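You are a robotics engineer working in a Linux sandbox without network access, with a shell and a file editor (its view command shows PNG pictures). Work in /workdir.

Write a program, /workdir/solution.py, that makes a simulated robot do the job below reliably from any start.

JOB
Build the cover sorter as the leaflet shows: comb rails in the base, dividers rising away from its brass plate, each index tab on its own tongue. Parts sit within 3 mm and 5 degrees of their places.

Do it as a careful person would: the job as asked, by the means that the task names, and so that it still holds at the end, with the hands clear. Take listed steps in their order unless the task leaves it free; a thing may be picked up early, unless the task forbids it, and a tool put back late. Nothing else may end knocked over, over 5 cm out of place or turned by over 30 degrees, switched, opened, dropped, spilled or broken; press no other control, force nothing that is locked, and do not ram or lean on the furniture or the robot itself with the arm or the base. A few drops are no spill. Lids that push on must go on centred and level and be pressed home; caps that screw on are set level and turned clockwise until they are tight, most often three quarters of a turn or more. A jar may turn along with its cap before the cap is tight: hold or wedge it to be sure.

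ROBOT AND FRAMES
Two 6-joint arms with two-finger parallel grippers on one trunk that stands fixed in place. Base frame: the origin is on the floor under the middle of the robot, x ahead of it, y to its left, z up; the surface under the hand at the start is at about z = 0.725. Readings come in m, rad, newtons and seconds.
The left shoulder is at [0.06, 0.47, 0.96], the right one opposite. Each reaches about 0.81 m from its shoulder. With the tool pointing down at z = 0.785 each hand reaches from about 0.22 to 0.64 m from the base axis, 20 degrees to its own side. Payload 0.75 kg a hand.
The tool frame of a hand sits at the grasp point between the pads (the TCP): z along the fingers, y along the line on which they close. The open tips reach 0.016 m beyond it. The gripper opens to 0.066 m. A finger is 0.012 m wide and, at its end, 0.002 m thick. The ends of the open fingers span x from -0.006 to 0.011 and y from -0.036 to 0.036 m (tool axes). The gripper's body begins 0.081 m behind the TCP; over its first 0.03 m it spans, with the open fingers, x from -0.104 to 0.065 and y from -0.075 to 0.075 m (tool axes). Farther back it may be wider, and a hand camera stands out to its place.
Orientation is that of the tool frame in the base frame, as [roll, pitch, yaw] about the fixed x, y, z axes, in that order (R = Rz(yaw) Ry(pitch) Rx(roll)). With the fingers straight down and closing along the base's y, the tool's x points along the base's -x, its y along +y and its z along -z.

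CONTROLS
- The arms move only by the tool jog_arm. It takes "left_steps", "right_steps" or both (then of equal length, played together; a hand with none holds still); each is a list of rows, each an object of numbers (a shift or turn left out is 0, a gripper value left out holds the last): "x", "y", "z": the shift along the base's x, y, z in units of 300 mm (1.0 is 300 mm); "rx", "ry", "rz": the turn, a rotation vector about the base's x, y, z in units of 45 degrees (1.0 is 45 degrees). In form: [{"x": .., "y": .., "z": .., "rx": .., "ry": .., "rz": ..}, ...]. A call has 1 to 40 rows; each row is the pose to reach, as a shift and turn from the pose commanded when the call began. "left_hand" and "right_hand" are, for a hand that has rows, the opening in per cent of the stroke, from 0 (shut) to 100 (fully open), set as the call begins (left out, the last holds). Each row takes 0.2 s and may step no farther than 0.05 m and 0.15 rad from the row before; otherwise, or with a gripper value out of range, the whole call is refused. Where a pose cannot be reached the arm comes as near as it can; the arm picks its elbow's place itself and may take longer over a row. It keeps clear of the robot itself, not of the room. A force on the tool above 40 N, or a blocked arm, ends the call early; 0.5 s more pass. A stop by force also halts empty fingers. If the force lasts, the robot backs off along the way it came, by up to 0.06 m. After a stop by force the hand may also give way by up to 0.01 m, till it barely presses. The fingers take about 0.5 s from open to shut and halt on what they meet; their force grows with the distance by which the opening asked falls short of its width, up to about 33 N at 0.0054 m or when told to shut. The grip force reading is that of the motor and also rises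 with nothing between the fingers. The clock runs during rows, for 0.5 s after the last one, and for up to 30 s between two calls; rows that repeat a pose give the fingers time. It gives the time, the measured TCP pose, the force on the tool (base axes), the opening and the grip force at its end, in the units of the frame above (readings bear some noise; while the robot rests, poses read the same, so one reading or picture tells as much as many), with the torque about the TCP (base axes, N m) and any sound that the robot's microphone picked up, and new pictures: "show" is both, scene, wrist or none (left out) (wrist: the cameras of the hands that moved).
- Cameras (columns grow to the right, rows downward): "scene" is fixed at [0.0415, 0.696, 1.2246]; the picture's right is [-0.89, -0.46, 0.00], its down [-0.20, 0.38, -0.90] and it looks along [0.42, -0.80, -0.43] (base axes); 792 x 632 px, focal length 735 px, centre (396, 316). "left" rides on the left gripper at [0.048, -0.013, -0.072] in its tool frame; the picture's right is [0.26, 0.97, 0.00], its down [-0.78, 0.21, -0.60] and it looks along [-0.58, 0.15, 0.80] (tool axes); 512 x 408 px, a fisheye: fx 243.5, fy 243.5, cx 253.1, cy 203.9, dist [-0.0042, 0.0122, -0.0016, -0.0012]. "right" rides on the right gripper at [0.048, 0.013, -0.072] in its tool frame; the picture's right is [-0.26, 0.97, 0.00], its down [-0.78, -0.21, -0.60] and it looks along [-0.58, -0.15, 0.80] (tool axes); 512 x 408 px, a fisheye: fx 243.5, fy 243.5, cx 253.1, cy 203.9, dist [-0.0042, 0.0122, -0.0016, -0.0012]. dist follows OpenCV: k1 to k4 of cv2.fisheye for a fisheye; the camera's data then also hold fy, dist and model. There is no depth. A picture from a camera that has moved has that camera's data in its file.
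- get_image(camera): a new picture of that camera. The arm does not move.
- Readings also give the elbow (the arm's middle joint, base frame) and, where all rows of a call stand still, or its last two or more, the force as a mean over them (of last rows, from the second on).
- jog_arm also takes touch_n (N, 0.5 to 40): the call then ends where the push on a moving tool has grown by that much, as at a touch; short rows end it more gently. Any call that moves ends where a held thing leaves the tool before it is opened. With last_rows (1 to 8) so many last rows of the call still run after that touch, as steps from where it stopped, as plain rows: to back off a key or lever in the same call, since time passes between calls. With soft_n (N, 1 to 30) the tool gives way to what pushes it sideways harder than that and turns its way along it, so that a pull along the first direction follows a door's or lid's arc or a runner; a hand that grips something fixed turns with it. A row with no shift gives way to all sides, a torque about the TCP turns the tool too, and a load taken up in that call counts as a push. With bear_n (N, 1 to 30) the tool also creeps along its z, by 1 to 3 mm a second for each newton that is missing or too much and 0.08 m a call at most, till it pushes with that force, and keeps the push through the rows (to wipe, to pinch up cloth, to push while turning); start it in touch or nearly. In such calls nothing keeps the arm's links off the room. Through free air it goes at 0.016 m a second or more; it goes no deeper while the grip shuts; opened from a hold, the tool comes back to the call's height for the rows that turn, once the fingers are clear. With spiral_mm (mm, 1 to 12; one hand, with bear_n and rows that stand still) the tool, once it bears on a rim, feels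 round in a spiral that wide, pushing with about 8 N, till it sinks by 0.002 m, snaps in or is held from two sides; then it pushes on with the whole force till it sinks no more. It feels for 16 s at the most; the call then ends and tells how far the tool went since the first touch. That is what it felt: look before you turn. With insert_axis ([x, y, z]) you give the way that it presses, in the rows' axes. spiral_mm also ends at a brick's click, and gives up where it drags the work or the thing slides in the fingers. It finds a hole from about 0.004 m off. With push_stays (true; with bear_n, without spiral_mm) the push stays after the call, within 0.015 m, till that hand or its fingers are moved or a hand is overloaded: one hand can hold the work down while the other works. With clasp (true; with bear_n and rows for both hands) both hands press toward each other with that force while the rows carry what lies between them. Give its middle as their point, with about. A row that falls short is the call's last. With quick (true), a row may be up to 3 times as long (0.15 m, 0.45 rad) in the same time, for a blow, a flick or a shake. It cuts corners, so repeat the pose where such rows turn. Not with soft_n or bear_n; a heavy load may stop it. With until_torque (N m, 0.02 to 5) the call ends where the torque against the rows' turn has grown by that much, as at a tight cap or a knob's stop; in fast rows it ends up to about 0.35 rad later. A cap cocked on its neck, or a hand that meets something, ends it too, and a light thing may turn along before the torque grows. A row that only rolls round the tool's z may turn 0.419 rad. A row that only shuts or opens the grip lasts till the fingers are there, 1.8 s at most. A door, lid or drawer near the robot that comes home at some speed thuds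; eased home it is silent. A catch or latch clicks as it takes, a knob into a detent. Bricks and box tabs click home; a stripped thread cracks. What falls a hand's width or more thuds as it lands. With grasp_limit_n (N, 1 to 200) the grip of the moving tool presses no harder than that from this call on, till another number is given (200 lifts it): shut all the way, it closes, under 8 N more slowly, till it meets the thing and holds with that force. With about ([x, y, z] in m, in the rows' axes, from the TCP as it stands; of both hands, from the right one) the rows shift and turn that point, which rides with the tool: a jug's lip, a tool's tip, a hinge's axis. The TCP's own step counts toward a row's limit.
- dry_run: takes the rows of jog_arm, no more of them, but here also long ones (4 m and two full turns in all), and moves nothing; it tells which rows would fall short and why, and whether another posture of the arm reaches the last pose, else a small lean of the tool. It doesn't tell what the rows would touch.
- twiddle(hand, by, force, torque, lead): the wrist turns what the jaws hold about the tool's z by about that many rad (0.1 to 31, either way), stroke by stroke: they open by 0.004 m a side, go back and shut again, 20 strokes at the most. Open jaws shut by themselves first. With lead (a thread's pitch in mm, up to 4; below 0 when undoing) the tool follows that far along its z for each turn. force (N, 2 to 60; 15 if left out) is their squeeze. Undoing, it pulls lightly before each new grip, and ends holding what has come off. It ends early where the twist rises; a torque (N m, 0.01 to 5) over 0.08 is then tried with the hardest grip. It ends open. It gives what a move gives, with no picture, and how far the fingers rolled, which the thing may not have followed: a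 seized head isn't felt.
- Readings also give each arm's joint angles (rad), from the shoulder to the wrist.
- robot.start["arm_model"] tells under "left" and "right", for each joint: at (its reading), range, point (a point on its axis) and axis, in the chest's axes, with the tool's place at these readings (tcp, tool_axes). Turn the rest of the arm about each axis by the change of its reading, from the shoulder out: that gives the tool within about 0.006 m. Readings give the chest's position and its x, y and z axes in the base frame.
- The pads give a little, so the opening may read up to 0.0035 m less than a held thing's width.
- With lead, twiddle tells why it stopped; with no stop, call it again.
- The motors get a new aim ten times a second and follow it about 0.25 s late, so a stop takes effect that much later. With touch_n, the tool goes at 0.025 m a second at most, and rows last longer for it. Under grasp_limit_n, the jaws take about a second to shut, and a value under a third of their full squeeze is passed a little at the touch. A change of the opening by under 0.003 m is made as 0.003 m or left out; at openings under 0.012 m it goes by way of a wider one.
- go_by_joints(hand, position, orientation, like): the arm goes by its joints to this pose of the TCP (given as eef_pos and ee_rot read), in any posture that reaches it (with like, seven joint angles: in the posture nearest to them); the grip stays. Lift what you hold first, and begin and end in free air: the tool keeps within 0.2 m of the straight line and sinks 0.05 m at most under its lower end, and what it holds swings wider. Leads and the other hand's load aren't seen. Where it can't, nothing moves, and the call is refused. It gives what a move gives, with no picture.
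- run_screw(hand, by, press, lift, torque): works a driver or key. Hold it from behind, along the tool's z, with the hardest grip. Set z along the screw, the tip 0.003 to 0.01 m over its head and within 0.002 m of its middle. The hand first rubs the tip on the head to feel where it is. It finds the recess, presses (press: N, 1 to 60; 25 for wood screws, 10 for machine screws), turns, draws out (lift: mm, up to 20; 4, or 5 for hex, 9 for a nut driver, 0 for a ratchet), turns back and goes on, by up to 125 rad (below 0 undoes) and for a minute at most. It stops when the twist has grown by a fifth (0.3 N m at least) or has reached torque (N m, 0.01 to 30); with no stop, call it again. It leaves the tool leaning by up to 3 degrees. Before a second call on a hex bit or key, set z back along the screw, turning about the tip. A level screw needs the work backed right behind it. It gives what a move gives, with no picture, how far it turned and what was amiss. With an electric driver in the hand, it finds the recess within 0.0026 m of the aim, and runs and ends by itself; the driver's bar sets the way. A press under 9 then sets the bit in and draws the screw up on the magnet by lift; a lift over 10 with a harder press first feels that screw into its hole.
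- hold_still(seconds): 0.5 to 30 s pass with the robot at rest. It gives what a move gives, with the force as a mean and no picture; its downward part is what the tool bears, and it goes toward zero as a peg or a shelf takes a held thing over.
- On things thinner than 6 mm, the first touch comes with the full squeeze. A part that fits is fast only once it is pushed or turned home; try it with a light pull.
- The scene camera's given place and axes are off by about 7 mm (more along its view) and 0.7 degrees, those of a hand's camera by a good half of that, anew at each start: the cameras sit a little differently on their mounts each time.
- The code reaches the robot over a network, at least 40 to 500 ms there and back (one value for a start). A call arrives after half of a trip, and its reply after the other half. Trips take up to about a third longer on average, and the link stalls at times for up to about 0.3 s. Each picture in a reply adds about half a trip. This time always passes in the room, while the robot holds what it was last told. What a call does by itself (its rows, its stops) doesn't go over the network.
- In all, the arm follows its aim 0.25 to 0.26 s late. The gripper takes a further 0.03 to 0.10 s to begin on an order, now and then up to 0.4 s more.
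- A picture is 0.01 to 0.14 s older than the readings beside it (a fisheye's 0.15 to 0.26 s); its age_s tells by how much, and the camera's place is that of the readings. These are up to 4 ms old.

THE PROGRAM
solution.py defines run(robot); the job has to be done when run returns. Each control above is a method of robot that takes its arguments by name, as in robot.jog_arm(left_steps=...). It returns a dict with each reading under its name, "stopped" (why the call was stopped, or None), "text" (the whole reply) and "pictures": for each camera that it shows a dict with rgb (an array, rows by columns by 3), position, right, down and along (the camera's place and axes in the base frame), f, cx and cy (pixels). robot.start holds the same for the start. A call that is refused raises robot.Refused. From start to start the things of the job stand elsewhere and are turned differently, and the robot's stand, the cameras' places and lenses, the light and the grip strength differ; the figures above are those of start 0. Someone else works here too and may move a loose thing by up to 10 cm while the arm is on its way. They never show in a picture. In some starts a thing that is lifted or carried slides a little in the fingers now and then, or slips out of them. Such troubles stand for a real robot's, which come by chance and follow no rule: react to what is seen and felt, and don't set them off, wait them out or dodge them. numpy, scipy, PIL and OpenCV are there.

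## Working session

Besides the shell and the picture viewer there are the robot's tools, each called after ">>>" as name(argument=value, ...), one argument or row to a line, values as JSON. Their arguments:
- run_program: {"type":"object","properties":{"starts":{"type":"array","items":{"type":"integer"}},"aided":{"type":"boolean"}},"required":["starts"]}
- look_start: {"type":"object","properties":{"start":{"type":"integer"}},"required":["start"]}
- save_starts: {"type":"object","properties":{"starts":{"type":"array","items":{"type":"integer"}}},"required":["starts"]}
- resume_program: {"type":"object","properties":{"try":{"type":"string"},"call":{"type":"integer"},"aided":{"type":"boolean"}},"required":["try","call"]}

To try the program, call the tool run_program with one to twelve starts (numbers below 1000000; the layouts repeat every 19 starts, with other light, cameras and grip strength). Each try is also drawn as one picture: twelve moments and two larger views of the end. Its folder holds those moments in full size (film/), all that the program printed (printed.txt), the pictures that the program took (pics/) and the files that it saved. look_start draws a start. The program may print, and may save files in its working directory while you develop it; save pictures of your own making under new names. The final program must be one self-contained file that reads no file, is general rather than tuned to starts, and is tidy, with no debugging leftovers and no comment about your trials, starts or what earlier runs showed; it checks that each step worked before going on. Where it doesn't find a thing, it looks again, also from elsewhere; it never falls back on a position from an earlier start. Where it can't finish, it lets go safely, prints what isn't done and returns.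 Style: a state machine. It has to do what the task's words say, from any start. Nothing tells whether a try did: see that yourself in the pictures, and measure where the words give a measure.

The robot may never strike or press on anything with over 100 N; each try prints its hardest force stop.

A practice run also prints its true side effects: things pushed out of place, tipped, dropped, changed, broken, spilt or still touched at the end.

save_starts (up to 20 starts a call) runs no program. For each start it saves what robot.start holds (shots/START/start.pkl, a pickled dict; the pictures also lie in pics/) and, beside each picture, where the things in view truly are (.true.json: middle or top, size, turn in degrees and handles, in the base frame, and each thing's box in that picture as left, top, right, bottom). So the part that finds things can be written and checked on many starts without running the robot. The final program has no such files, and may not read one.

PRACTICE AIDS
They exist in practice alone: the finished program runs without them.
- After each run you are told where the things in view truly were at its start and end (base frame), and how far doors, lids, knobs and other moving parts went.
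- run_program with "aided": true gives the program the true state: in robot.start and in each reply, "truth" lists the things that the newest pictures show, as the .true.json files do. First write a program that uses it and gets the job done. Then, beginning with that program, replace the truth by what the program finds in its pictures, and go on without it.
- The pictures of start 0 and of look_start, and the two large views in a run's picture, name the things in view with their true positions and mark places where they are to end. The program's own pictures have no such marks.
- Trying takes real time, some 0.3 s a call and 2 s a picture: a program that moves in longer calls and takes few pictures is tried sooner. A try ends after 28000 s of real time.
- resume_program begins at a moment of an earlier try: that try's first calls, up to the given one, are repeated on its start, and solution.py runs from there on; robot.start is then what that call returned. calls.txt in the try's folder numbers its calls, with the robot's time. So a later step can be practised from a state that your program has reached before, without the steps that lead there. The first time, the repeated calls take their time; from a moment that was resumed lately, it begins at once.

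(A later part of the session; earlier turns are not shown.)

```bash
cd /workdir && wc -l src/*.py && cat src/a_geometry.py src/b_pictures.py
```

```text
   236 src/a_geometry.py
   165 src/b_pictures.py
   172 src/c_arms.py
   374 src/d_world.py
   105 src/e_motion.py
   228 src/f_finding.py
   237 src/g_planning.py
   152 src/h_kit.py
   149 src/i_station.py
   188 src/j_scout.py
   112 src/k_seating.py
   254 src/l_builder.py
  2372 total
from collections import Counter
from contextlib import contextmanager
from copy import copy
from enum import Enum, auto
from functools import partial
from itertools import product

import cv2
import numpy as np
from scipy.spatial import cKDTree
from scipy.spatial.transform import Rotation

# --------------------------------------------------------------------------------------
# The kit (metres). A part's frame stands at the middle of its foot, x along it, z up.
# The base's x points to the right and its y away from the brass plate.
# --------------------------------------------------------------------------------------
TABLE_Z = 0.725
BASE_SIZE = (0.210, 0.220, 0.020)
GROOVE_X, GROOVE_WIDTH, GROOVE_LENGTH, GROOVE_DEPTH = 0.088, 0.007, 0.197, 0.008
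RAIL_SIZE = (0.196, 0.006, 0.048)
SLOT_PITCH, SLOT_WIDTH, SLOT_DEPTH = 0.028, 0.006, 0.020
DIVIDER_LENGTH, DIVIDER_THICKNESS, NOTCH_WIDTH = 0.204, 0.005, 0.007
DIVIDER_HEIGHTS = tuple(0.056 + 0.011 * k for k in range(7))
TONGUE_X = (None, -0.070, -0.042, -0.014, 0.014, 0.042, 0.070)
TONGUE_WIDTH, TONGUE_HEIGHT = 0.016, 0.010
TAB_SIZE = (0.032, 0.012, 0.026)
TAB_COLOURS = (None, "red", "orange", "yellow", "green", "blue", "purple")
RACK_FLOOR = 0.010
RAIL_RACK_SIZE, RAIL_RACK_PITCH = (0.150, 0.084, 0.022), 0.044
DIVIDER_RACK_SIZE, DIVIDER_RACK_PITCH = (0.130, 0.268, 0.024), 0.038
RACK_ORDER = (1, 0, 4, 2, 6, 3, 5)

EX, EY, EZ = np.eye(3)


# --------------------------------------------------------------------------------------
# Poses
# --------------------------------------------------------------------------------------
def rotation(vector):
    """The rotation matrix of a rotation vector."""
    return cv2.Rodrigues(np.asarray(vector, float))[0]


def rotation_vector(matrix):
    return Rotation.from_matrix(matrix[:3, :3]).as_rotvec()


def pose(position=(0, 0, 0), turn=None):
    """A 4 x 4 pose from a position and a rotation matrix."""
    matrix = np.eye(4)
    matrix[:3, 3] = position
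    if turn is not None:
        matrix[:3, :3] = turn
    return matrix


def upright(x, y, z, yaw=0.0):
    return pose((x, y, z), rotation(EZ * yaw))


def nudge(change):
    """The pose of a small shift and rotation vector."""
    return pose(change[:3], rotation(change[3:]))


def inverse(matrix):
    return pose(-matrix[:3, :3].T @ matrix[:3, 3], matrix[:3, :3].T)


def transform(matrix, points):
    return np.asarray(points, float) @ matrix[:3, :3].T + matrix[:3, 3]


def transform_by_each(matrices, points):
    return points @ np.swapaxes(matrices[:, :3, :3], 1, 2) + matrices[:, None, :3, 3]


def yaw_of(matrix):
    return np.arctan2(matrix[1, 0], matrix[0, 0])


def wrap(angle, period=2 * np.pi):
    return (angle + period / 2) % period - period / 2


def turn_between(a, b):
    return np.arccos(np.clip((np.trace(a[:3, :3].T @ b[:3, :3]) - 1) / 2, -1, 1))


def between(start, end, longest_shift, longest_turn):
    """Evenly spaced poses on the straight way from one pose to another, without the first."""
    shift, turn = end[:3, 3] - start[:3, 3], rotation_vector(end[:3, :3] @ start[:3, :3].T)
    count = 1 + int(max(np.linalg.norm(shift) / longest_shift, np.linalg.norm(turn) / longest_turn))
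    return [pose(start[:3, 3] + shift * part, rotation(turn * part) @ start[:3, :3])
            for part in np.arange(1, count + 1) / count]


def in_own_axes(matrix, spreads):
    """The spreads of shifts and turns, given in a frame's parent's axes, roughly in its own."""
    return np.sqrt(np.square(np.reshape(spreads, (2, 3))) @ matrix[:3, :3] ** 2).ravel()


def frame_twists(matrix):
    """Columns: the world twists of shifts along and turns about a frame's own axes."""
    axes = matrix[:3, :3]
    return np.block([[axes, np.cross(matrix[:3, 3], axes.T).T], [np.zeros((3, 3)), axes]])


# --------------------------------------------------------------------------------------
# Shapes: points on the edges, to match with pictures, and boxes, to know what hides what
# --------------------------------------------------------------------------------------
class Shape:
    def __init__(self):
        self.rows = []
        self.boxes = []

    def add_edge(self, start, end, normal_a, normal_b):
        """Points 1 mm apart; 'stride' is the spacing at which a point is still used."""
        start, end = np.array(start, float), np.array(end, float)
        length = np.linalg.norm(end - start)
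        count = max(1, int(length / 0.001) - 1)
        for index in range(count):
            away = abs(index - count // 2)
            stride = 0.001 * (away & -away) if away else length
            point = start + (end - start) * (index + 1) / (count + 1)
            self.rows.append(np.r_[point, (end - start) / length, normal_a, normal_b, stride])

    def add_solid(self, low, high):
        self.boxes.append((low, high))

    def add_block(self, size):
        low, high = np.multiply(size, (-0.5, -0.5, 0)), np.multiply(size, (0.5, 0.5, 1))
        self.add_solid(low, high)
        self.add_outline([(low[0], 0), (high[0], 0), (high[0], high[2]), (low[0], high[2])], size[1])

    def add_outline(self, corners, thickness):
        """The edges of a plate whose outline runs anticlockwise in x and z."""
        corners = np.array([(x, 0, z) for x, z in corners])
        sides = np.roll(corners, -1, axis=0) - corners
        normals = np.cross(EY, sides / np.linalg.norm(sides, axis=1, keepdims=True))
        half = EY * thickness / 2
        for k, (corner, side, normal) in enumerate(zip(corners, sides, normals)):
            self.add_edge(corner + half, corner + side + half, normal, EY)
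            self.add_edge(corner - half, corner + side - half, normal, -EY)
            if normals[k - 1] @ side < 0:
                self.add_edge(corner - half, corner + half, normals[k - 1], normal)

    def finish(self):
        rows = np.array(self.rows).reshape(-1, 13)
        self.points, self.directions = rows[:, 0:3], rows[:, 3:6]
        self.normals_a, self.normals_b, self.strides = rows[:, 6:9], rows[:, 9:12], rows[:, 12]
        self.boxes = np.array(self.boxes, float).reshape(-1, 2, 3)
        corners = np.r_[self.points, self.boxes.reshape(-1, 3)]
        self.bounds = np.array([corners.min(axis=0), corners.max(axis=0)])
        return self

    def face_points(self):
        """Points spread over the faces of the bounding box, and the faces' normals."""
        grid = np.array([point for point in product((-1, -0.55, 0, 0.55, 1), repeat=3) if np.sum(np.abs(point) == 1) == 1])
        return self.bounds.mean(axis=0) + grid * np.ptp(self.bounds, axis=0) / 2, np.trunc(grid)

    def corners(self):
        return np.array(list(product(*self.bounds.T)))

    def depth(self, eye, rays, limit=np.inf):
        """After how many of their lengths some rays from an eye meet the boxes (all in the shape's frame)."""
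        rays, depth = np.where(np.abs(rays) < 1e-9, 1e-9, rays)[:, None], np.zeros(len(rays))
        for boxes in (self.bounds[None], self.boxes):
            met = depth < limit
            near, far = (boxes[:, 0] + 2e-4 - eye) / rays[met], (boxes[:, 1] - 2e-4 - eye) / rays[met]
            enter, leave = np.minimum(near, far).max(axis=2), np.maximum(near, far).min(axis=2)
            depth[met] = np.where((enter < leave) & (leave > 0), enter, np.inf).min(axis=1)
        return depth

    def hides(self, eye, points):
        return self.depth(eye, points - eye, 1) < 1

    def distance(self, points, within):
        """How far outside the boxes the points lie, as far as that is less than 'within'."""
        distance = np.full(points.shape[:-1], within)
        near = ((points > self.bounds[0] - within) & (points < self.bounds[1] + within)).all(axis=-1)
        outside = np.abs(points[near][:, None] - self.boxes.mean(axis=1)) - np.ptp(self.boxes, axis=1) / 2
        apart = np.linalg.norm(np.maximum(outside, 0), axis=2) + np.minimum(outside.max(axis=2), 0)
        distance[near] = np.minimum(within, apart.min(axis=1))
        return distance


def block_shape(size):
    shape = Shape()
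    shape.add_block(size)
    return shape.finish()


def base_shape():
    shape = Shape()
    shape.add_block(BASE_SIZE)
    across, along = EX * GROOVE_WIDTH / 2, EY * GROOVE_LENGTH / 2
    for x in (-GROOVE_X, GROOVE_X):
        middle = np.array([x, 0, BASE_SIZE[2]])
        for sign in (-1, 1):
            shape.add_edge(middle + sign * across - along, middle + sign * across + along, EZ, -sign * EX)
            shape.add_edge(middle + sign * along - across, middle + sign * along + across, EZ, -sign * EY)
    return shape.finish()


def rail_shape():
    shape = Shape()
    end, half, top = RAIL_SIZE[0] / 2, RAIL_SIZE[1] / 2, RAIL_SIZE[2]
    floor = top - SLOT_DEPTH
    corners, tooth_end = [(-end, 0), (end, 0), (end, top)], end
    for k in range(3, -4, -1):
        right, left = k * SLOT_PITCH + SLOT_WIDTH / 2, k * SLOT_PITCH - SLOT_WIDTH / 2
        corners += [(right, top), (right, floor), (left, floor), (left, top)]
        shape.add_solid((right, -half, 0), (tooth_end, half, top))
        tooth_end = left
    shape.add_solid((-end, -half, 0), (tooth_end, half, top))
    shape.add_solid((-end, -half, 0), (end, half, floor))
    shape.add_outline(corners + [(-end, top)], RAIL_SIZE[1])
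    return shape.finish()


def divider_shape(rank):
    shape = Shape()
    end, half, top = DIVIDER_LENGTH / 2, DIVIDER_THICKNESS / 2, DIVIDER_HEIGHTS[rank]
    inner, outer = GROOVE_X - NOTCH_WIDTH / 2, GROOVE_X + NOTCH_WIDTH / 2
    corners = [(-end, 0), (-outer, 0), (-outer, SLOT_DEPTH), (-inner, SLOT_DEPTH), (-inner, 0),
               (inner, 0), (inner, SLOT_DEPTH), (outer, SLOT_DEPTH), (outer, 0), (end, 0), (end, top)]
    for left, right, foot in ((-end, end, SLOT_DEPTH), (-end, -outer, 0), (-inner, inner, 0), (outer, end, 0)):
        shape.add_solid((left, -half, foot), (right, half, top))
    if TONGUE_X[rank] is not None:
        left, right = TONGUE_X[rank] - TONGUE_WIDTH / 2, TONGUE_X[rank] + TONGUE_WIDTH / 2
        tip = top + TONGUE_HEIGHT
        corners += [(right, top), (right, tip), (left, tip), (left, top)]
        shape.add_solid((left, -half, SLOT_DEPTH), (right, half, tip))
    shape.add_outline(corners + [(-end, top)], DIVIDER_THICKNESS)
    return shape.finish()


# --------------------------------------------------------------------------------------
# Pictures
# --------------------------------------------------------------------------------------
# Each colour runs from a deep to a pale tint: log(red / green) and log(blue / green), less the table's.
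# Where a picture glares, it runs on through a bleached tint to white.
TINTS = {
    "red": ((1.25, 0.00), (0.70, 0.05), (0.40, 0.10)), "orange": ((0.72, -0.85), (0.52, -0.38), (0.18, -0.22)),
    "yellow": ((0.33, -1.20), (0.18, -0.38), (0.14, -0.22)), "green": ((-0.48, -0.33), (-0.22, -0.17), (-0.10, -0.05)),
    "blue": ((-0.32, 0.58), (-0.10, 0.40), (0.00, 0.27)), "purple": ((0.53, 0.68), (0.28, 0.38), (0.22, 0.28)),
    "table": ((-0.02, 0.00), (0.03, 0.01), (0.08, 0.07)), "walnut": ((0.52, -0.14), (0.24, 0.12), (0.20, 0.12)),
    "cherry": ((0.68, -0.32), (0.45, -0.06), (0.20, -0.03)), "plywood": ((0.38, -0.28), (0.16, 0.04), (0.14, 0.06)),
}
GLARE = 240


def square(size):
    return np.ones((size, size), np.uint8)


class Picture:
    """One picture with its lens and the maps that the matching works on."""

    DIRECTIONS = 8

    def __init__(self, data):
        self.rgb = np.ascontiguousarray(data["rgb"])
        self.focal = np.array([data["f"], data.get("fy", data["f"])])
        self.centre = np.array([data["cx"], data["cy"]])
        self.distortion = np.array(data["dist"]) if "dist" in data else None
        axes = np.array([data["right"], data["down"], data["along"]]).T
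        self.given_pose = pose(data["position"], Rotation.from_matrix(axes).as_matrix())
        self.height, self.width = self.rgb.shape[:2]
        self.smooth = cv2.GaussianBlur(self.rgb.astype(np.float32), (0, 0), 0.6)
        red, green, blue = cv2.split(self.smooth)
        self.features = cv2.merge([(red + green + blue) / 3, 1.6 * (red - green), 0.8 * (green - blue)])
        self.usable = np.zeros((self.height, self.width), np.uint8)
        self.usable[3:-3, 3:-3] = 1
        if self.distortion is not None:
            rows, columns = np.ogrid[:self.height, :self.width]
            self.usable[np.hypot(columns - self.centre[0], rows - self.centre[1]) > 1.03 * self.focal[0]] = 0
        self.spread = 1.5 if self.distortion is None else 0.9
        self.eye = self.given_pose
        self._distances = self._tints = self._white = None

    def blot(self, pieces, margin):
        """Leave out what lies within a margin (pixels) of some convex pieces, given in the camera's frame."""
        covered = np.zeros_like(self.usable)
        for corners in pieces:
            if self.distortion is None:
                corners = np.maximum(corners, (-np.inf, -np.inf, 0.03))
            cv2.fillConvexPoly(covered, np.rint(cv2.convexHull(self.project(corners).astype(np.float32))).astype(np.int32), 1)
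        self.leave_out(covered, margin)

    def leave_out(self, covered, margin):
        self.usable, self._distances = self.usable * (1 - cv2.dilate(covered, square(2 * margin + 1))), None

    def tints(self):
        if self._tints is None:
            logs = np.log(self.smooth + 8)
            tints = logs[..., ::2] - logs[..., 1:2]
            greenish = tints[(self.usable > 0) & (tints.max(axis=2) < -0.02) & (self.smooth[..., 1] < GLARE)]
            self._white = -np.median(greenish, axis=0) if len(greenish) > 3000 else np.full(2, 0.14, np.float32)
            self._tints = tints + self._white
        return self._tints

    def likeness(self, colour, pixels):
        """How well (0 to 1) the pixels fit a colour; sheer white fits any colour a little."""
        def fit(tints, start, end):
            off, span = tints - start, end - start
            miss = off - np.clip(off @ span / (span @ span), 0, 1)[..., None] * span
            return np.exp(-(miss ** 2).sum(axis=-1) / (2 * 0.08 ** 2))

        tints, glares = self.lookup(self.tints(), pixels), self.lookup(self.smooth, pixels).max(axis=-1) > GLARE
        run = np.array([*TINTS[colour], self._white], np.float32)
        likeness, glaring = fit(tints, *run[:2]), tints[glares]
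        likeness[glares] = np.max([fit(glaring, *run[k:k + 2]) for k in range(3)], axis=0) * np.minimum(
            1, 0.2 + np.linalg.norm(glaring - self._white, axis=1) / (0.4 * np.linalg.norm(run[0] - self._white)))
        return likeness

    def view(self, points, hiders=()):
        """The pixels of points in the room, and which of them can be seen."""
        pixels = self.project(transform(inverse(self.eye), points))
        seen = self.lookup(self.usable, pixels) > 0
        for hider in hiders:
            into = inverse(hider.pose())
            seen[seen] = ~hider.shape.hides(transform(into, self.eye[:3, 3]), transform(into, points[seen]))
        return pixels, seen

    def _bend(self, angle):
        return np.polyval(np.r_[self.distortion[::-1], 1], angle * angle)

    def project(self, points):
        """Pixels of points given in the camera's frame."""
        if self.distortion is None:
            scale = 1 / np.maximum(points[..., 2], 1e-4)
        else:
            radius = np.hypot(points[..., 0], points[..., 1]) + 1e-12
            angle = np.minimum(np.arctan2(radius, points[..., 2]), 1.6)
            scale = angle * self._bend(angle) / radius
        return self.centre + self.focal * points[..., :2] * scale[..., None]

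    def rays(self, pixels):
        """Directions, in the camera's frame, in which pixels look."""
        flat = (np.asarray(pixels, float) - self.centre) / self.focal
        radius = np.linalg.norm(flat, axis=-1, keepdims=True) + 1e-12
        angle = np.arctan(radius)
        if self.distortion is not None:
            for _ in range(6):
                angle = radius / self._bend(angle)
        return np.concatenate([flat / radius * np.sin(angle), np.cos(angle)], axis=-1)

    def lookup(self, image, pixels):
        """The nearest pixel's value; the picture's border stands for what lies outside."""
        columns = np.clip(np.rint(pixels[..., 0]).astype(int), 0, self.width - 1)
        rows = np.clip(np.rint(pixels[..., 1]).astype(int), 0, self.height - 1)
        return image[rows, columns]

    @staticmethod
    def sample(image, pixels):
        pixels = pixels.astype(np.float32)
        return cv2.remap(image, pixels[..., 0], pixels[..., 1], cv2.INTER_LINEAR, borderMode=cv2.BORDER_REPLICATE)

    def edge_distances(self):
        """For each direction of an edge's normal, the distance to the nearest such edge."""
        if self._distances is None:
            gx = cv2.Sobel(self.features, cv2.CV_32F, 1, 0, scale=1 / 8)
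            gy = cv2.Sobel(self.features, cv2.CV_32F, 0, 1, scale=1 / 8)
            xx, xy, yy = (cv2.GaussianBlur((a * b).sum(axis=2), (0, 0), 0.7) for a, b in ((gx, gx), (gx, gy), (gy, gy)))
            angle = 0.5 * np.arctan2(2 * xy, xx - yy)
            normal = np.dstack([np.cos(angle), np.sin(angle)])
            slope = np.linalg.norm(gx * normal[..., :1] + gy * normal[..., 1:], axis=2)
            grid = np.dstack(np.meshgrid(np.arange(self.width), np.arange(self.height)))
            crest = (slope >= self.sample(slope, grid + normal)) & (slope >= self.sample(slope, grid - normal))
            crest &= (slope > 0.035 * (self.features[..., 0] + 40)) & (self.usable > 0)
            step = np.pi / self.DIRECTIONS
            self._distances = np.array([
                cv2.distanceTransform((~(crest & (np.abs(wrap(angle - k * step, np.pi)) < step))).astype(np.uint8),
                                      cv2.DIST_L2, 3) for k in range(self.DIRECTIONS)], np.float16)
        return self._distances

    def edge_distance(self, pixels, normals):
        """How far each pixel is from an edge with such a normal."""
        turn = np.arctan2(normals[..., 1], normals[..., 0])
        direction = np.rint(turn * self.DIRECTIONS / np.pi).astype(int) % self.DIRECTIONS
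        columns = np.clip(np.rint(pixels[..., 0]).astype(int), 0, self.width - 1)
        rows = np.clip(np.rint(pixels[..., 1]).astype(int), 0, self.height - 1)
        return self.edge_distances()[direction, rows, columns].astype(np.float32)

    def find_edges(self, pixels, normals, reach):
        """Along each normal, the offset of the likeliest edge and how clear it is (0 to 1)."""
        offsets = np.arange(-reach - 1, reach + 1.01, 0.5)
        line = pixels[:, None] + offsets[None, :, None] * normals[:, None]
        aside = normals[:, None, ::-1] * (-1, 1)
        profile = sum(self.sample(self.features, line + k * aside) for k in (-1, 0, 1)) / 3
        slope = np.linalg.norm(profile[:, 2:] - profile[:, :-2], axis=2)
        before, middle, after = slope[:, :-2], slope[:, 1:-1], slope[:, 2:]
        contrast = middle / (profile[:, 2:-2, 0] + 40)
        offsets = offsets[2:-2]
        score = ((middle >= before) & (middle > after)) * np.minimum(contrast, 0.15) * np.exp(-(offsets / reach) ** 2)
        best = (np.arange(len(pixels)), score.argmax(axis=1))
        curvature = np.minimum(before[best] - 2 * middle[best] + after[best], -1e-6)
        offset = offsets[best[1]] + np.clip(0.25 * (before[best] - after[best]) / curvature, -0.3, 0.3)
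        return offset, (score[best] > 0) * np.clip((contrast[best] - 0.02) / 0.05, 0, 1)
```

```bash
cd /workdir && cat src/c_arms.py src/d_world.py
```

```text
# --------------------------------------------------------------------------------------
# Arms. Joint vectors are (waist, shoulder, elbow, forearm roll, wrist pitch, wrist roll);
# the kinematics take one vector or a whole array of them.
# --------------------------------------------------------------------------------------
JOINTS = [0, 1, 3, 4, 5, 6]
JOINT_AXES = (2, 1, 1, 0, 1, 0)
JOINT_ZEROS = np.array([0, 0, -np.pi / 2, 0, 0, 0])
LINKS = np.array([(0, 0, 0), (0.05955, 0, 0.3), (0.3, 0, 0), (0, 0, 0), (0, 0, 0), (0.2, 0, 0)])
UPPER_ARM, FOREARM, HAND_LENGTH = np.linalg.norm(LINKS[[1, 2, 5]], axis=1)
LIMIT_MARGINS = np.array([0.06, 0.015, 0.06, 0.06, 0.06, 0.06])
FULL_OPENING = 0.066
TOOL_IN_WRIST = np.array([[0, 0, 1], [0, 1, 0], [-1, 0, 0]], float)

# One finger, with y measured outward from its pad: two convex pieces, and its straight edges,
# each with the side from which it is seen.
FINGER_PIECES = (
    np.array([(8.6, 0, 16), (8.2, 2, 16), (-1.7, 0, 16), (-1.7, 2, 16), (18, 6, -37), (18, 24, -33),
              (-28, 7.2, -56), (-14, 24, -35)]) / 1000,
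    np.array([(18, 6, -37), (18, 26, -34), (25, 7, -43), (25, 28, -43), (28.5, 7, -50), (28.5, 30, -50),
              (27, 7, -58), (27, 31, -58), (-28, 7.2, -56), (-21, 8, -80), (18, 8, -80), (18, 38, -80),
              (-21, 38, -80)]) / 1000,
)
FINGER_EDGES = np.array([
    [(8.6, 3.0, 13.5), (14.9, 17.1, -18.3), (1, 0, 0)],
    [(9.1, 0.2, 13.0), (14.2, 3.5, -16.0), (1, 0, 0)],
    [(-2.9, 0.3, 12.1), (-22.6, 5.7, -41.7), (0, -1, 0)],
    [(7.0, -0.1, 15.6), (0.0, -0.1, 15.7), (0, -1, 0)],
]) / 1000
# The gripper's bar, its fisheye, the mount opposite, and its motor.
HAND_BOXES = np.array([
    [(-30, -75, -111), (30, 75, -81)], [(30, -32, -115), (66, 32, -62)],
    [(-106, -23, -135), (-30, 23, -81)], [(-35, -45, -230), (35, 45, -111)],
]) / 1000
# The controller keeps balls round the hand (x, y, z, radius) off a box round the robot's stand (front, side, top).
HAND_BALLS = np.array([(0, 0, 0, 30), (-61, 0, -134, 66), (0, 25, -15, 31), (0, -25, -15, 31), (-20, 0, -87, 85)]) / 1000
STAND = (0.168, 0.246, 0.826)


def room_to_stand(tools):
    centres = transform_by_each(tools.reshape(-1, 4, 4), HAND_BALLS[:, :3])
    outside = np.linalg.norm(np.maximum(np.abs(centres) - STAND, 0), axis=2)
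    return (outside - HAND_BALLS[:, 3] - 0.015).min(axis=1).reshape(tools.shape[:-2])


def hand_points(opening):
    """Points on a hand, each with the room that it needs."""
    tip, root = FINGER_PIECES[0][:4], FINGER_PIECES[0][4:]
    tip, root = np.r_[tip, [(tip[1] + tip[3]) / 2]], np.r_[root, [(root[1] + root[3]) / 2]]
    finger = np.concatenate([tip + part * (root - tip) for part in np.linspace(0, 1, 13)] + [FINGER_PIECES[1]])
    finger = finger + EY * opening / 2
    groups = [(finger, 0.001), (finger * (1, -1, 1), 0.001), (np.outer((-0.14, -0.17, -0.2, -0.23), EZ), 0.05)]
    for low, high in HAND_BOXES[:3]:
        axes = [np.linspace(a, b, 2 + int((b - a) / 0.016)) for a, b in zip(low, high)]
        points = np.stack(np.meshgrid(*axes), axis=-1).reshape(-1, 3)
        groups.append((points[((points[:, :2] == high[:2]).any(axis=1)) | (points[:, :2] == low[:2]).any(axis=1)
                              | (points[:, 2] == high[2])], 0.007))
    return np.concatenate([np.c_[points, np.full(len(points), room)] for points, room in groups])


def finger_pieces(opening):
    return [(piece + EY * opening / 2) * (1, side, 1) for side in (-1, 1) for piece in FINGER_PIECES]


def finger_shape(opening):
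    shape = Shape()
    for side in (-1, 1):
        for start, end, normal in (FINGER_EDGES + np.outer((1, 1, 0), EY * opening / 2)) * (1, side, 1):
            shape.add_edge(start, end, normal, normal)
    return shape.finish()


def axis_rotation(axis, angles):
    """Rotation matrices about x, y or z (0, 1, 2)."""
    a, b = (axis + 1) % 3, (axis + 2) % 3
    matrix = np.zeros(np.shape(angles) + (3, 3))
    matrix[..., axis, axis] = 1
    matrix[..., a, a] = matrix[..., b, b] = np.cos(angles)
    matrix[..., b, a] = np.sin(angles)
    matrix[..., a, b] = -matrix[..., b, a]
    return matrix


def tool_pose(position, heading, lean=0.0):
    """A tool that points down with its camera side toward a heading, then leans its tips that way."""
    return pose(position, axis_rotation(2, heading) @ axis_rotation(1, -lean) @ np.diag((1.0, -1.0, -1.0)))


class Arm:
    """One arm's kinematics and its latest readings."""

    def __init__(self, name, start):
        self.name = name
        model = start["arm_model"][name]
        self.limits = np.array(model["range"])[JOINTS]
        self.shoulder = np.add(start["chest position"], model["point"][1])
        self.side = np.sign(self.shoulder[1])
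        mirror = model["axis"][0][2]
        self.signs = np.array([mirror, 1, 1, mirror, 1, mirror])
        self.read(start)

    def chain(self, joints):
        """The tool's pose, and each joint's axis and a point on it."""
        shape = np.shape(joints)[:-1]
        tool, axes, points = np.zeros(shape + (4, 4)), np.empty(shape + (6, 3)), np.empty(shape + (6, 3))
        frame, place = np.eye(3), self.shoulder
        for k, axis in enumerate(JOINT_AXES):
            frame = frame @ axis_rotation(axis, joints[..., k] + JOINT_ZEROS[k])
            axes[..., k, :], points[..., k, :] = frame[..., axis], place
            place = place + frame @ LINKS[k]
        tool[..., :3, :3], tool[..., :3, 3], tool[..., 3, 3] = frame @ TOOL_IN_WRIST, place, 1
        return tool, axes, points

    def forward(self, joints):
        return self.chain(joints)[0]

    def wrist(self, tool):
        """From the shoulder to the wrist."""
        return tool[..., :3, 3] - HAND_LENGTH * tool[..., :3, 2] - self.shoulder

    def solve(self, tool):
        """The joints for a tool pose, with the elbow up; out of reach, the arm points at it."""
        wrist = self.wrist(tool)
        span = np.linalg.norm(wrist, axis=-1)
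        joints = np.empty(np.shape(span) + (6,))
        joints[..., 0] = np.arctan2(wrist[..., 1], wrist[..., 0])
        dip = -np.arcsin(wrist[..., 2] / span)
        upper, fore = (np.arccos(np.clip((a * a + span * span - b * b) / (2 * a * span), -1, 1))
                       for a, b in ((UPPER_ARM, FOREARM), (FOREARM, UPPER_ARM)))
        joints[..., 1] = dip - upper + np.arctan2(LINKS[1, 2], LINKS[1, 0])
        joints[..., 2] = dip + fore - joints[..., 1] - JOINT_ZEROS[2]
        forearm = axis_rotation(2, joints[..., 0]) @ axis_rotation(1, dip + fore)
        rest = np.swapaxes(forearm, -1, -2) @ tool[..., :3, :3] @ TOOL_IN_WRIST.T
        joints[..., 3] = np.arctan2(rest[..., 1, 0], -rest[..., 2, 0])
        joints[..., 4] = np.arccos(np.clip(rest[..., 0, 0], -1, 1))
        joints[..., 5] = np.arctan2(rest[..., 0, 1], rest[..., 0, 2])
        return joints

    def leeway(self, joints, tools=None):
        """How far (rad) the joints are from a limit, a stretched elbow, a straight wrist or the robot's stand."""
        bend = joints[..., 2] + JOINT_ZEROS[2] + np.arctan2(LINKS[1, 2], LINKS[1, 0])
        to_limits = np.minimum(joints - self.limits[:, 0], self.limits[:, 1] - joints) - LIMIT_MARGINS
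        to_stand = 8 * room_to_stand(self.forward(joints) if tools is None else tools)
        return np.min([to_limits.min(axis=-1), bend - 0.36, 2.4 - bend, joints[..., 4] - 0.25,
                       2.0 - np.abs(joints[..., 3]), to_stand], axis=0)

    def mismatch(self, joints, target):
        """How far a pose is from the tool at these joints, and the Jacobian there."""
        tool, axes, points = self.chain(joints)
        error = np.r_[target[:3, 3] - tool[:3, 3], rotation_vector(target[:3, :3] @ tool[:3, :3].T)]
        return error, np.r_[np.cross(axes, tool[:3, 3] - points).T, axes.T]

    def loads(self, joints):
        """Roughly, the torque that the arm's own weight puts on each joint."""
        tool, axes, points = self.chain(joints)
        hand = tool[..., :3, 3] - 0.11 * tool[..., :3, 2] - 0.01 * tool[..., :3, 0]
        loads = np.zeros(np.shape(joints))
        for last, mass, place in ((2, 0.6, points[..., 2, :]), (3, 0.5, points[..., 3, :]), (5, 0.9, hand)):
            levers = np.cross(axes, place[..., None, :] - points)[..., 2]
            loads[..., :last] -= 9.81 * mass * levers[..., :last]
        return loads

    def read(self, reply):
        """Take in a reply's readings; the joint angles are sharpened with the tool's pose."""
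        joints = np.array(reply[self.name + "_joint angles"])[JOINTS] * self.signs
        tool = pose(reply[self.name + "_eef_pos"], Rotation.from_euler("xyz", reply[self.name + "_ee_rot"]).as_matrix())
        error, jacobian = self.mismatch(joints, tool)
        weighted = jacobian.T * np.repeat((1 / 0.00015, 1 / 0.0007), 3) ** 2
        self.joints = joints + np.linalg.solve(weighted @ jacobian + np.eye(6) / 0.0006 ** 2, weighted @ error)
        self.opening = reply[self.name + "_grip_width"]
        self.force = np.array(reply[self.name + "_wrist_force"])


# --------------------------------------------------------------------------------------
# The world: one Kalman filter over the arms' errors and the poses of all things
# --------------------------------------------------------------------------------------
OFFSET_SPREAD = (0.025, 0.018, 0.02, 0.055, 0.035, 0.045)
SAG_SPREAD = (1e-6, 0.0015, 0.001, 0.012, 0.02, 1e-6)
PLAY_SPREAD = np.array((0.0012, 0.0015, 0.0012, 0.003, 0.003, 0.002))
READING_SPREAD = 0.0004
MOUNT_SPREAD = (0.0035, 0.0035, 0.0045, 0.004, 0.004, 0.004)
TRIPOD_SPREAD = (0.005, 0.005, 0.009, 0.009, 0.009, 0.009)
FEWEST_POINTS = 9


def on_table(shift, turn):
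    """The spreads of a thing that stands on the table."""
    return (shift, shift, 1e-4, 5e-4, 5e-4, turn)


class Body:
    """A frame that rides on a parent (a hand, another body or the room), maybe with a shape."""

    def __init__(self, name, shape, local, parent, slots):
        self.name, self.shape, self.local, self.parent, self.slots = name, shape, local, parent, slots
        self.present = False

    def pose(self):
        return self.local if self.parent is None else self.parent.pose() @ self.local

    def twists(self, size):
        """How each entry of the filter's state moves this body."""
        twists = np.zeros((6, size)) if self.parent is None else self.parent.twists(size)
        twists[:, self.slots] += frame_twists(self.pose())
        return twists

    def shift(self, change):
        self.local = self.local @ nudge(change[self.slots])

    def root(self):
        return self.parent.root() if isinstance(self.parent, Body) else self

    def rides_on(self, frame):
        return self is frame or isinstance(self.parent, Body) and self.parent.rides_on(frame)


class Hand:
    """Where a tool truly is: the arm's readings plus each joint's offset, sag and play."""

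    def __init__(self, arm, slots):
        self.arm, self.name, self.slots = arm, arm.name, slots
        self.local = np.zeros(18)
        self.camera = self.fingers = self.drive = None
        self.take_reading()

    def take_reading(self):
        self.joints = self.arm.joints
        self.loads = self.arm.loads(self.joints)
        self._chain = (None, None)

    def error(self, joints=None):
        """True minus read joint angles, here or at other joint angles."""
        loads = self.loads if joints is None else self.arm.loads(joints)
        return self.local[:6] + self.local[6:12] * loads + self.local[12:]

    def joints_for(self, tools):
        """The readings at which the tool truly has these poses."""
        joints = self.arm.solve(tools)
        return joints - self.error(joints - self.error())

    def poses_at(self, joints):
        return self.arm.forward(joints + self.error(joints))

    def chain(self):
        if self._chain[0] is not self.local:
            self._chain = (self.local, self.arm.chain(self.joints + self.error()))
        return self._chain[1]

    def pose(self):
        return self.chain()[0]

    def pieces(self):
        """Convex pieces that cover the hand and its arm, in the room."""
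        tool, _, points = self.chain()
        boxes = [np.array(list(product(*box.T))) for box in HAND_BOXES]
        cube = np.array(list(product((-0.04, 0.04), repeat=3)))
        return ([transform(tool, piece) for piece in finger_pieces(self.arm.opening) + boxes]
                + [np.r_[a + cube, b + cube] for a, b in zip(points[1:3], points[2:4])])

    def twists(self, size):
        _, axes, points = self.chain()
        joint_twists = np.r_[np.cross(points, axes).T, axes.T]
        twists = np.zeros((6, size))
        twists[:, self.slots] = np.hstack([joint_twists, joint_twists * self.loads, joint_twists])
        return twists

    def shift(self, change):
        self.local = self.local + change[self.slots]


class Sighting:
    """The edge points of some bodies that a camera ought to see, and where in the picture."""

    def __init__(self, picture, camera, bodies, hiders, spacing=3.0):
        self.picture, self.camera, self.bodies = picture, camera, bodies
        eye = camera.pose()
        found = [np.zeros((0, 7))]
        for number, body in enumerate(bodies):
            shape, place = body.shape, body.pose()
            seen_from = inverse(eye) @ place
            to_eye = inverse(seen_from)[:3, 3] - shape.points
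            chosen = np.flatnonzero(((to_eye * shape.normals_a).sum(axis=1) > 0) | ((to_eye * shape.normals_b).sum(axis=1) > 0))
            pixels = picture.project(transform(seen_from, shape.points[chosen]))
            further = picture.project(transform(seen_from, shape.points[chosen] + 1e-4 * shape.directions[chosen]))
            apart = np.linalg.norm(further - pixels, axis=1) / 1e-4 * shape.strides[chosen]
            chosen = chosen[(apart >= spacing) & (picture.lookup(picture.usable, pixels) > 0)]
            found.append(np.c_[transform(place, shape.points[chosen]), shape.directions[chosen] @ place[:3, :3].T,
                               np.full(len(chosen), number)])
        found = np.concatenate(found)
        for hider in hiders:
            into = inverse(hider.pose())
            found = found[~hider.shape.hides(transform(into, eye[:3, 3]), transform(into, found[:, :3]))]
        self.owner = found[:, 6].astype(int)
        self.agreement = np.zeros(len(found))
        self.local = np.zeros((len(found), 3))
        self.local_directions = np.zeros((len(found), 3))
        for number, body in enumerate(bodies):
            mine, place = self.owner == number, body.pose()
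            self.local[mine] = transform(inverse(place), found[mine, :3])
            self.local_directions[mine] = found[mine, 3:6] @ place[:3, :3]
        self.refresh()

    def refresh(self):
        """Project the points anew, and find how world twists move their pixels."""
        points, directions = np.zeros_like(self.local), np.zeros_like(self.local)
        for number, body in enumerate(self.bodies):
            mine, place = self.owner == number, body.pose()
            points[mine] = transform(place, self.local[mine])
            directions[mine] = self.local_directions[mine] @ place[:3, :3].T
        into = inverse(self.camera.pose())
        self.pixels = self.picture.project(transform(into, points))
        slopes = np.stack([self.picture.project(transform(into, points + 1e-5 * axis)) - self.pixels
                           for axis in np.eye(3)], axis=2) / 1e-5
        tangents = np.einsum("nij,nj->ni", slopes, directions)
        self.normals = tangents[:, ::-1] * (-1, 1) / (np.linalg.norm(tangents, axis=1, keepdims=True) + 1e-9)
        self.flow = np.concatenate([slopes, np.cross(points[:, None], slopes)], axis=2)

    def measure(self, reach, size):
        """How far off each point's edge is found, how clear it is, and how the filter's state moves the point."""
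        self.refresh()
        wrenches, eye = np.einsum("ni,nij->nj", self.normals, self.flow), self.camera.twists(size)
        jacobian = np.zeros((len(wrenches), size))
        for number, body in enumerate(self.bodies):
            jacobian[self.owner == number] = wrenches[self.owner == number] @ (body.twists(size) - eye)
        return *self.picture.find_edges(self.pixels, self.normals, reach), jacobian

    def crowded(self):
        """Points with another edge so close beside them that the two blur into one."""
        crowded = np.zeros(len(self.pixels), bool)
        if len(self.pixels) > 1:
            a, b = cKDTree(self.pixels).query_pairs(3.6, output_type="ndarray").T
            beside = np.abs(((self.pixels[a] - self.pixels[b]) * self.normals[a]).sum(axis=1))
            parallel = np.abs((self.normals[a] * self.normals[b]).sum(axis=1)) > 0.9
            close = parallel & (beside > 0.3) & (beside < 2.4)
            crowded[a[close]] = crowded[b[close]] = True
        return crowded


class World:
    def __init__(self, arms):
        self.covariance = np.zeros((0, 0))
        self.frames = []
        self.random = np.random.default_rng(0)
        self.hands = {}
        for name, arm in arms.items():
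            hand = Hand(arm, self._allot(np.r_[OFFSET_SPREAD, SAG_SPREAD, PLAY_SPREAD]))
            self.frames.append(hand)
            self.hands[name] = hand
            self.impose(hand, None, arm.forward(arm.joints), (0.004, 0.004, 0.005, 1, 1, 1))

    def _allot(self, spreads):
        size = len(self.covariance)
        self.covariance = np.pad(self.covariance, (0, len(spreads)))
        self.covariance[size:, size:] = np.diag(np.square(spreads))
        return slice(size, size + len(spreads))

    def add(self, name, shape, local, parent, spreads):
        body = Body(name, shape, local, parent, self._allot(spreads))
        self.frames.append(body)
        return body

    def solids(self):
        return [frame for frame in self.frames if isinstance(frame, Body) and frame.present and frame.root().present]

    def twists(self, frame):
        return frame.twists(len(self.covariance))

    def loosen(self, body, spreads):
        """The body may have moved by about this much, in its own axes."""
        self.covariance[body.slots, body.slots] += np.diag(np.square(spreads))

    def put(self, body, local, parent, spreads):
        """Forget what was known of a body and set it down anew."""
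        body.local, body.parent = local, parent
        self.covariance[body.slots] = 0
        self.covariance[:, body.slots] = 0
        self.loosen(body, spreads)

    def attach(self, body, parent):
        """From now on the body rides on another parent; it stays where it is."""
        place, moved_by = body.pose(), self.twists(body)
        if parent is not None:
            moved_by -= self.twists(parent)
        change = np.eye(len(self.covariance))
        change[body.slots] = np.linalg.solve(frame_twists(place), moved_by)
        self.covariance = change @ self.covariance @ change.T
        body.local, body.parent = place if parent is None else inverse(parent.pose()) @ place, parent

    def turn_frame(self, body, turn):
        """Describe a body that is the same after a turn by the turned frame."""
        change = np.eye(len(self.covariance))
        change[body.slots, body.slots] = np.kron(np.eye(2), turn[:3, :3].T)
        body.local, self.covariance = body.local @ turn, change @ self.covariance @ change.T

    def _own_moves(self, frame, relative_to):
        moved_by = self.twists(frame) - (0 if relative_to is None else self.twists(relative_to))
        return np.linalg.solve(frame_twists(frame.pose()), moved_by)

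    def spread(self, frame, relative_to=None):
        """How well a frame's pose is known, in its own axes."""
        moved_by = self._own_moves(frame, relative_to)
        return np.sqrt(np.diag(moved_by @ self.covariance @ moved_by.T))

    def impose(self, frame, relative_to, local, spreads):
        """Learn that a frame has this pose relative to another one (or the room), within these spreads."""
        off = inverse(frame.pose()) @ (local if relative_to is None else relative_to.pose() @ local)
        moved_by = self._own_moves(frame, relative_to)
        shared = moved_by @ self.covariance
        gain = np.linalg.solve(shared @ moved_by.T + np.diag(np.square(spreads)), shared).T
        self.restore(self.snapshot(), gain @ np.r_[off[:3, 3], rotation_vector(off)])
        self.covariance -= gain @ shared

    def take_readings(self):
        """A joint's play is partly forgotten as the arm moves."""
        for hand in self.hands.values():
            kept = np.exp(-np.abs(hand.arm.joints - hand.joints).max() / 0.3)
            play = slice(hand.slots.stop - 6, hand.slots.stop)
            hand.local = hand.local * np.r_[np.ones(12), np.full(6, kept)]
            self.covariance[play] *= kept
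            self.covariance[:, play] *= kept
            self.covariance[play, play] += np.diag((1 - kept ** 2) * PLAY_SPREAD ** 2)
            hand.take_reading()

    def snapshot(self):
        return [frame.local for frame in self.frames], self.covariance.copy()

    def restore(self, snapshot, change=None):
        """Go back to a snapshot, and then on by a change of the state."""
        for frame, local in zip(self.frames, snapshot[0]):
            frame.local = local
            if change is not None:
                frame.shift(change)
        self.covariance = snapshot[1].copy()

    def _sight(self, views, bodies):
        sightings = [Sighting(picture, camera, bodies, self.solids()) for picture, camera in views]
        return [sighting for sighting in sightings if len(sighting.pixels) >= FEWEST_POINTS]

    def _search(self, sightings):
        """The change of the state, within what is unknown, that lays the edges of one rigid piece on the pictures'."""
        moved_by = np.vstack([self.twists(sighting.bodies[0]) - self.twists(sighting.camera) for sighting in sightings])
        values, vectors = np.linalg.eigh(moved_by @ self.covariance @ moved_by.T)
        spreads = np.sqrt(np.maximum(values, 1e-16))
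        picks = [self.random.permutation(len(sighting.pixels))[:130] for sighting in sightings]
        flows = [sighting.flow[some] @ root
                 for sighting, some, root in zip(sightings, picks, np.split(vectors * spreads, len(sightings)))]
        stacked = np.concatenate(flows)
        _, sizes, directions = np.linalg.svd(stacked.reshape(-1, len(values)) / np.sqrt(len(stacked)), full_matrices=False)
        sizes, directions = sizes[:6], directions[:6]
        if sizes[0] < 0.6:
            return np.zeros(len(self.covariance))
        guesses = np.r_[np.zeros((1, 6)), 1.3 * self.random.standard_normal((int(min(3000, 60 + 25 * sizes[0] ** 2)), 6))]
        blur = max(1.0, sizes[0] / 4)
        while True:
            distance = np.hstack([
                sighting.picture.edge_distance(sighting.pixels[some] + np.tensordot(guesses @ directions, flow, (1, 2)),
                                               sighting.normals[some]) for sighting, some, flow in zip(sightings, picks, flows)])
            score = np.exp(-0.5 * (distance / blur) ** 2).mean(axis=1) - 0.006 * (guesses ** 2).sum(axis=1)
            guesses = guesses[np.argsort(-score)[:max(6, len(guesses) // 25)]]
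            if blur < 0.8:
                break
            steps = self.random.standard_normal((len(guesses) * 20, 6)) * np.minimum(0.7, 0.7 * blur / sizes)
            guesses = np.r_[guesses, np.repeat(guesses, 20, axis=0) + steps]
            blur *= 0.75
        return self.covariance @ moved_by.T @ (vectors / spreads) @ (guesses[0] @ directions)

    def _refine(self, sightings, prior, change, reaches):
        """Gauss-Newton on the edges, from a change of the prior. Returns the final change; the world is left there."""
        trust = np.concatenate([np.where(sighting.crowded(), 0.1, 1.0) / sighting.picture.spread ** 2 for sighting in sightings])
        prior_information = np.linalg.inv(prior[1])
        for reach in reaches:
            self.restore(prior, change)
            offset, clarity, jacobian = (np.concatenate(column) for column in
                                         zip(*[sighting.measure(reach, len(change)) for sighting in sightings]))
            step = np.zeros(len(change))
            for scale in (0.6 * reach, 0.4 * reach):
                weight = trust * clarity / (1 + ((offset - jacobian @ step) / scale) ** 2) ** 2
                information = prior_information + jacobian.T @ (weight[:, None] * jacobian)
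                step = np.linalg.solve(information, jacobian.T @ (weight * offset) - prior_information @ change)
            change = change + step
        self.restore(prior, change)
        covariance = np.linalg.inv(information)
        self.covariance = (covariance + covariance.T) / 2
        agreement = (np.abs(offset - jacobian @ step) < 1.0) * np.minimum(1, 2 * clarity)
        for sighting, part in zip(sightings, np.split(agreement, np.cumsum([len(sighting.pixels) for sighting in sightings]))):
            sighting.agreement = part
        return change

    def _fit(self, views, piece):
        """Fit some bodies as one piece. Returns the change of the state and the sightings."""
        prior, change = self.snapshot(), np.zeros(len(self.covariance))
        sightings = self._sight(views, piece)
        if sightings:
            change = self._search(sightings)
            self.restore(prior, change)
            sightings = self._sight(views, piece)
        return self._refine(sightings, prior, change, (3, 2, 2)) if sightings else change, sightings

    def _likeliest_fit(self, views, piece, frame, spreads):
        """Fit a piece as it stands and as if a frame had moved; that is believed only on clear evidence."""
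        prior, best = self.snapshot(), None
        for scale in (0, 1, 2.5)[:1 if spreads is None else 3]:
            self.restore(prior)
            slack = scale * np.array(spreads or np.zeros(6))
            self.loosen(frame, slack)
            change, sightings = self._fit(views, piece)
            evidence = sum((sighting.agreement - 0.4).sum() for sighting in sightings)
            doubt = 5 + 0.04 * min(400, sum(len(sighting.pixels) for sighting in sightings))
            if best is None or evidence > best[0] + doubt:
                best = (evidence, change, sightings, slack, self.snapshot())
        self.restore(best[-1])
        return best[1:4]

    def observe(self, views, bodies, doubts=None, least=0.5):
        """Fit the bodies, one after the other and then together, to some pictures, and learn from that.

        A view is a picture and its camera. Doubts tell how far some frames may have moved unnoticed;
        such a frame is fitted in one piece with all that rides on it (a camera, with all that it sees).
        Returns for each body the share of its edges that were found in the best view, and the number of points there.
        """
        for hand in self.hands.values():
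            play = slice(hand.slots.stop - 6, hand.slots.stop)
            self.covariance[play, play] += np.eye(6) * READING_SPREAD ** 2
        doubts, before, total = doubts or {}, self.snapshot(), np.zeros(len(self.covariance))
        pieces = {frame: [body for body in self.solids() if frame.shape is None or body.rides_on(frame)] for frame in doubts}
        order = sorted({*bodies, *doubts}, key=lambda frame: (
            0 if frame not in doubts else -1 if len(pieces[frame]) > 1 else 1, frame.slots.start))
        report, matched = {}, {picture: [] for picture, _ in views}
        for frame in order:
            prior = self.snapshot()
            change, sightings, slack = self._likeliest_fit(views, pieces.get(frame, [frame]), frame, doubts.get(frame))
            fits = [(sighting.agreement.sum() / (len(sighting.pixels) + 2), len(sighting.pixels)) for sighting in sightings]
            report[frame] = max(fits, default=(0.0, 0))
            if report[frame][0] < least:
                self.restore(prior)
                continue
            total += change
            before[1][frame.slots, frame.slots] += np.diag(slack ** 2)
            for sighting, (share, _) in zip(sightings, fits):
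                if share >= least and frame.shape is not None:
                    matched[sighting.picture].append(frame)
        sightings = [sighting for view in views for sighting in self._sight([view], matched[view[0]]) if len(order) > 1]
        if sightings:
            self._refine(sightings, before, total, (2, 2))
        return report
```

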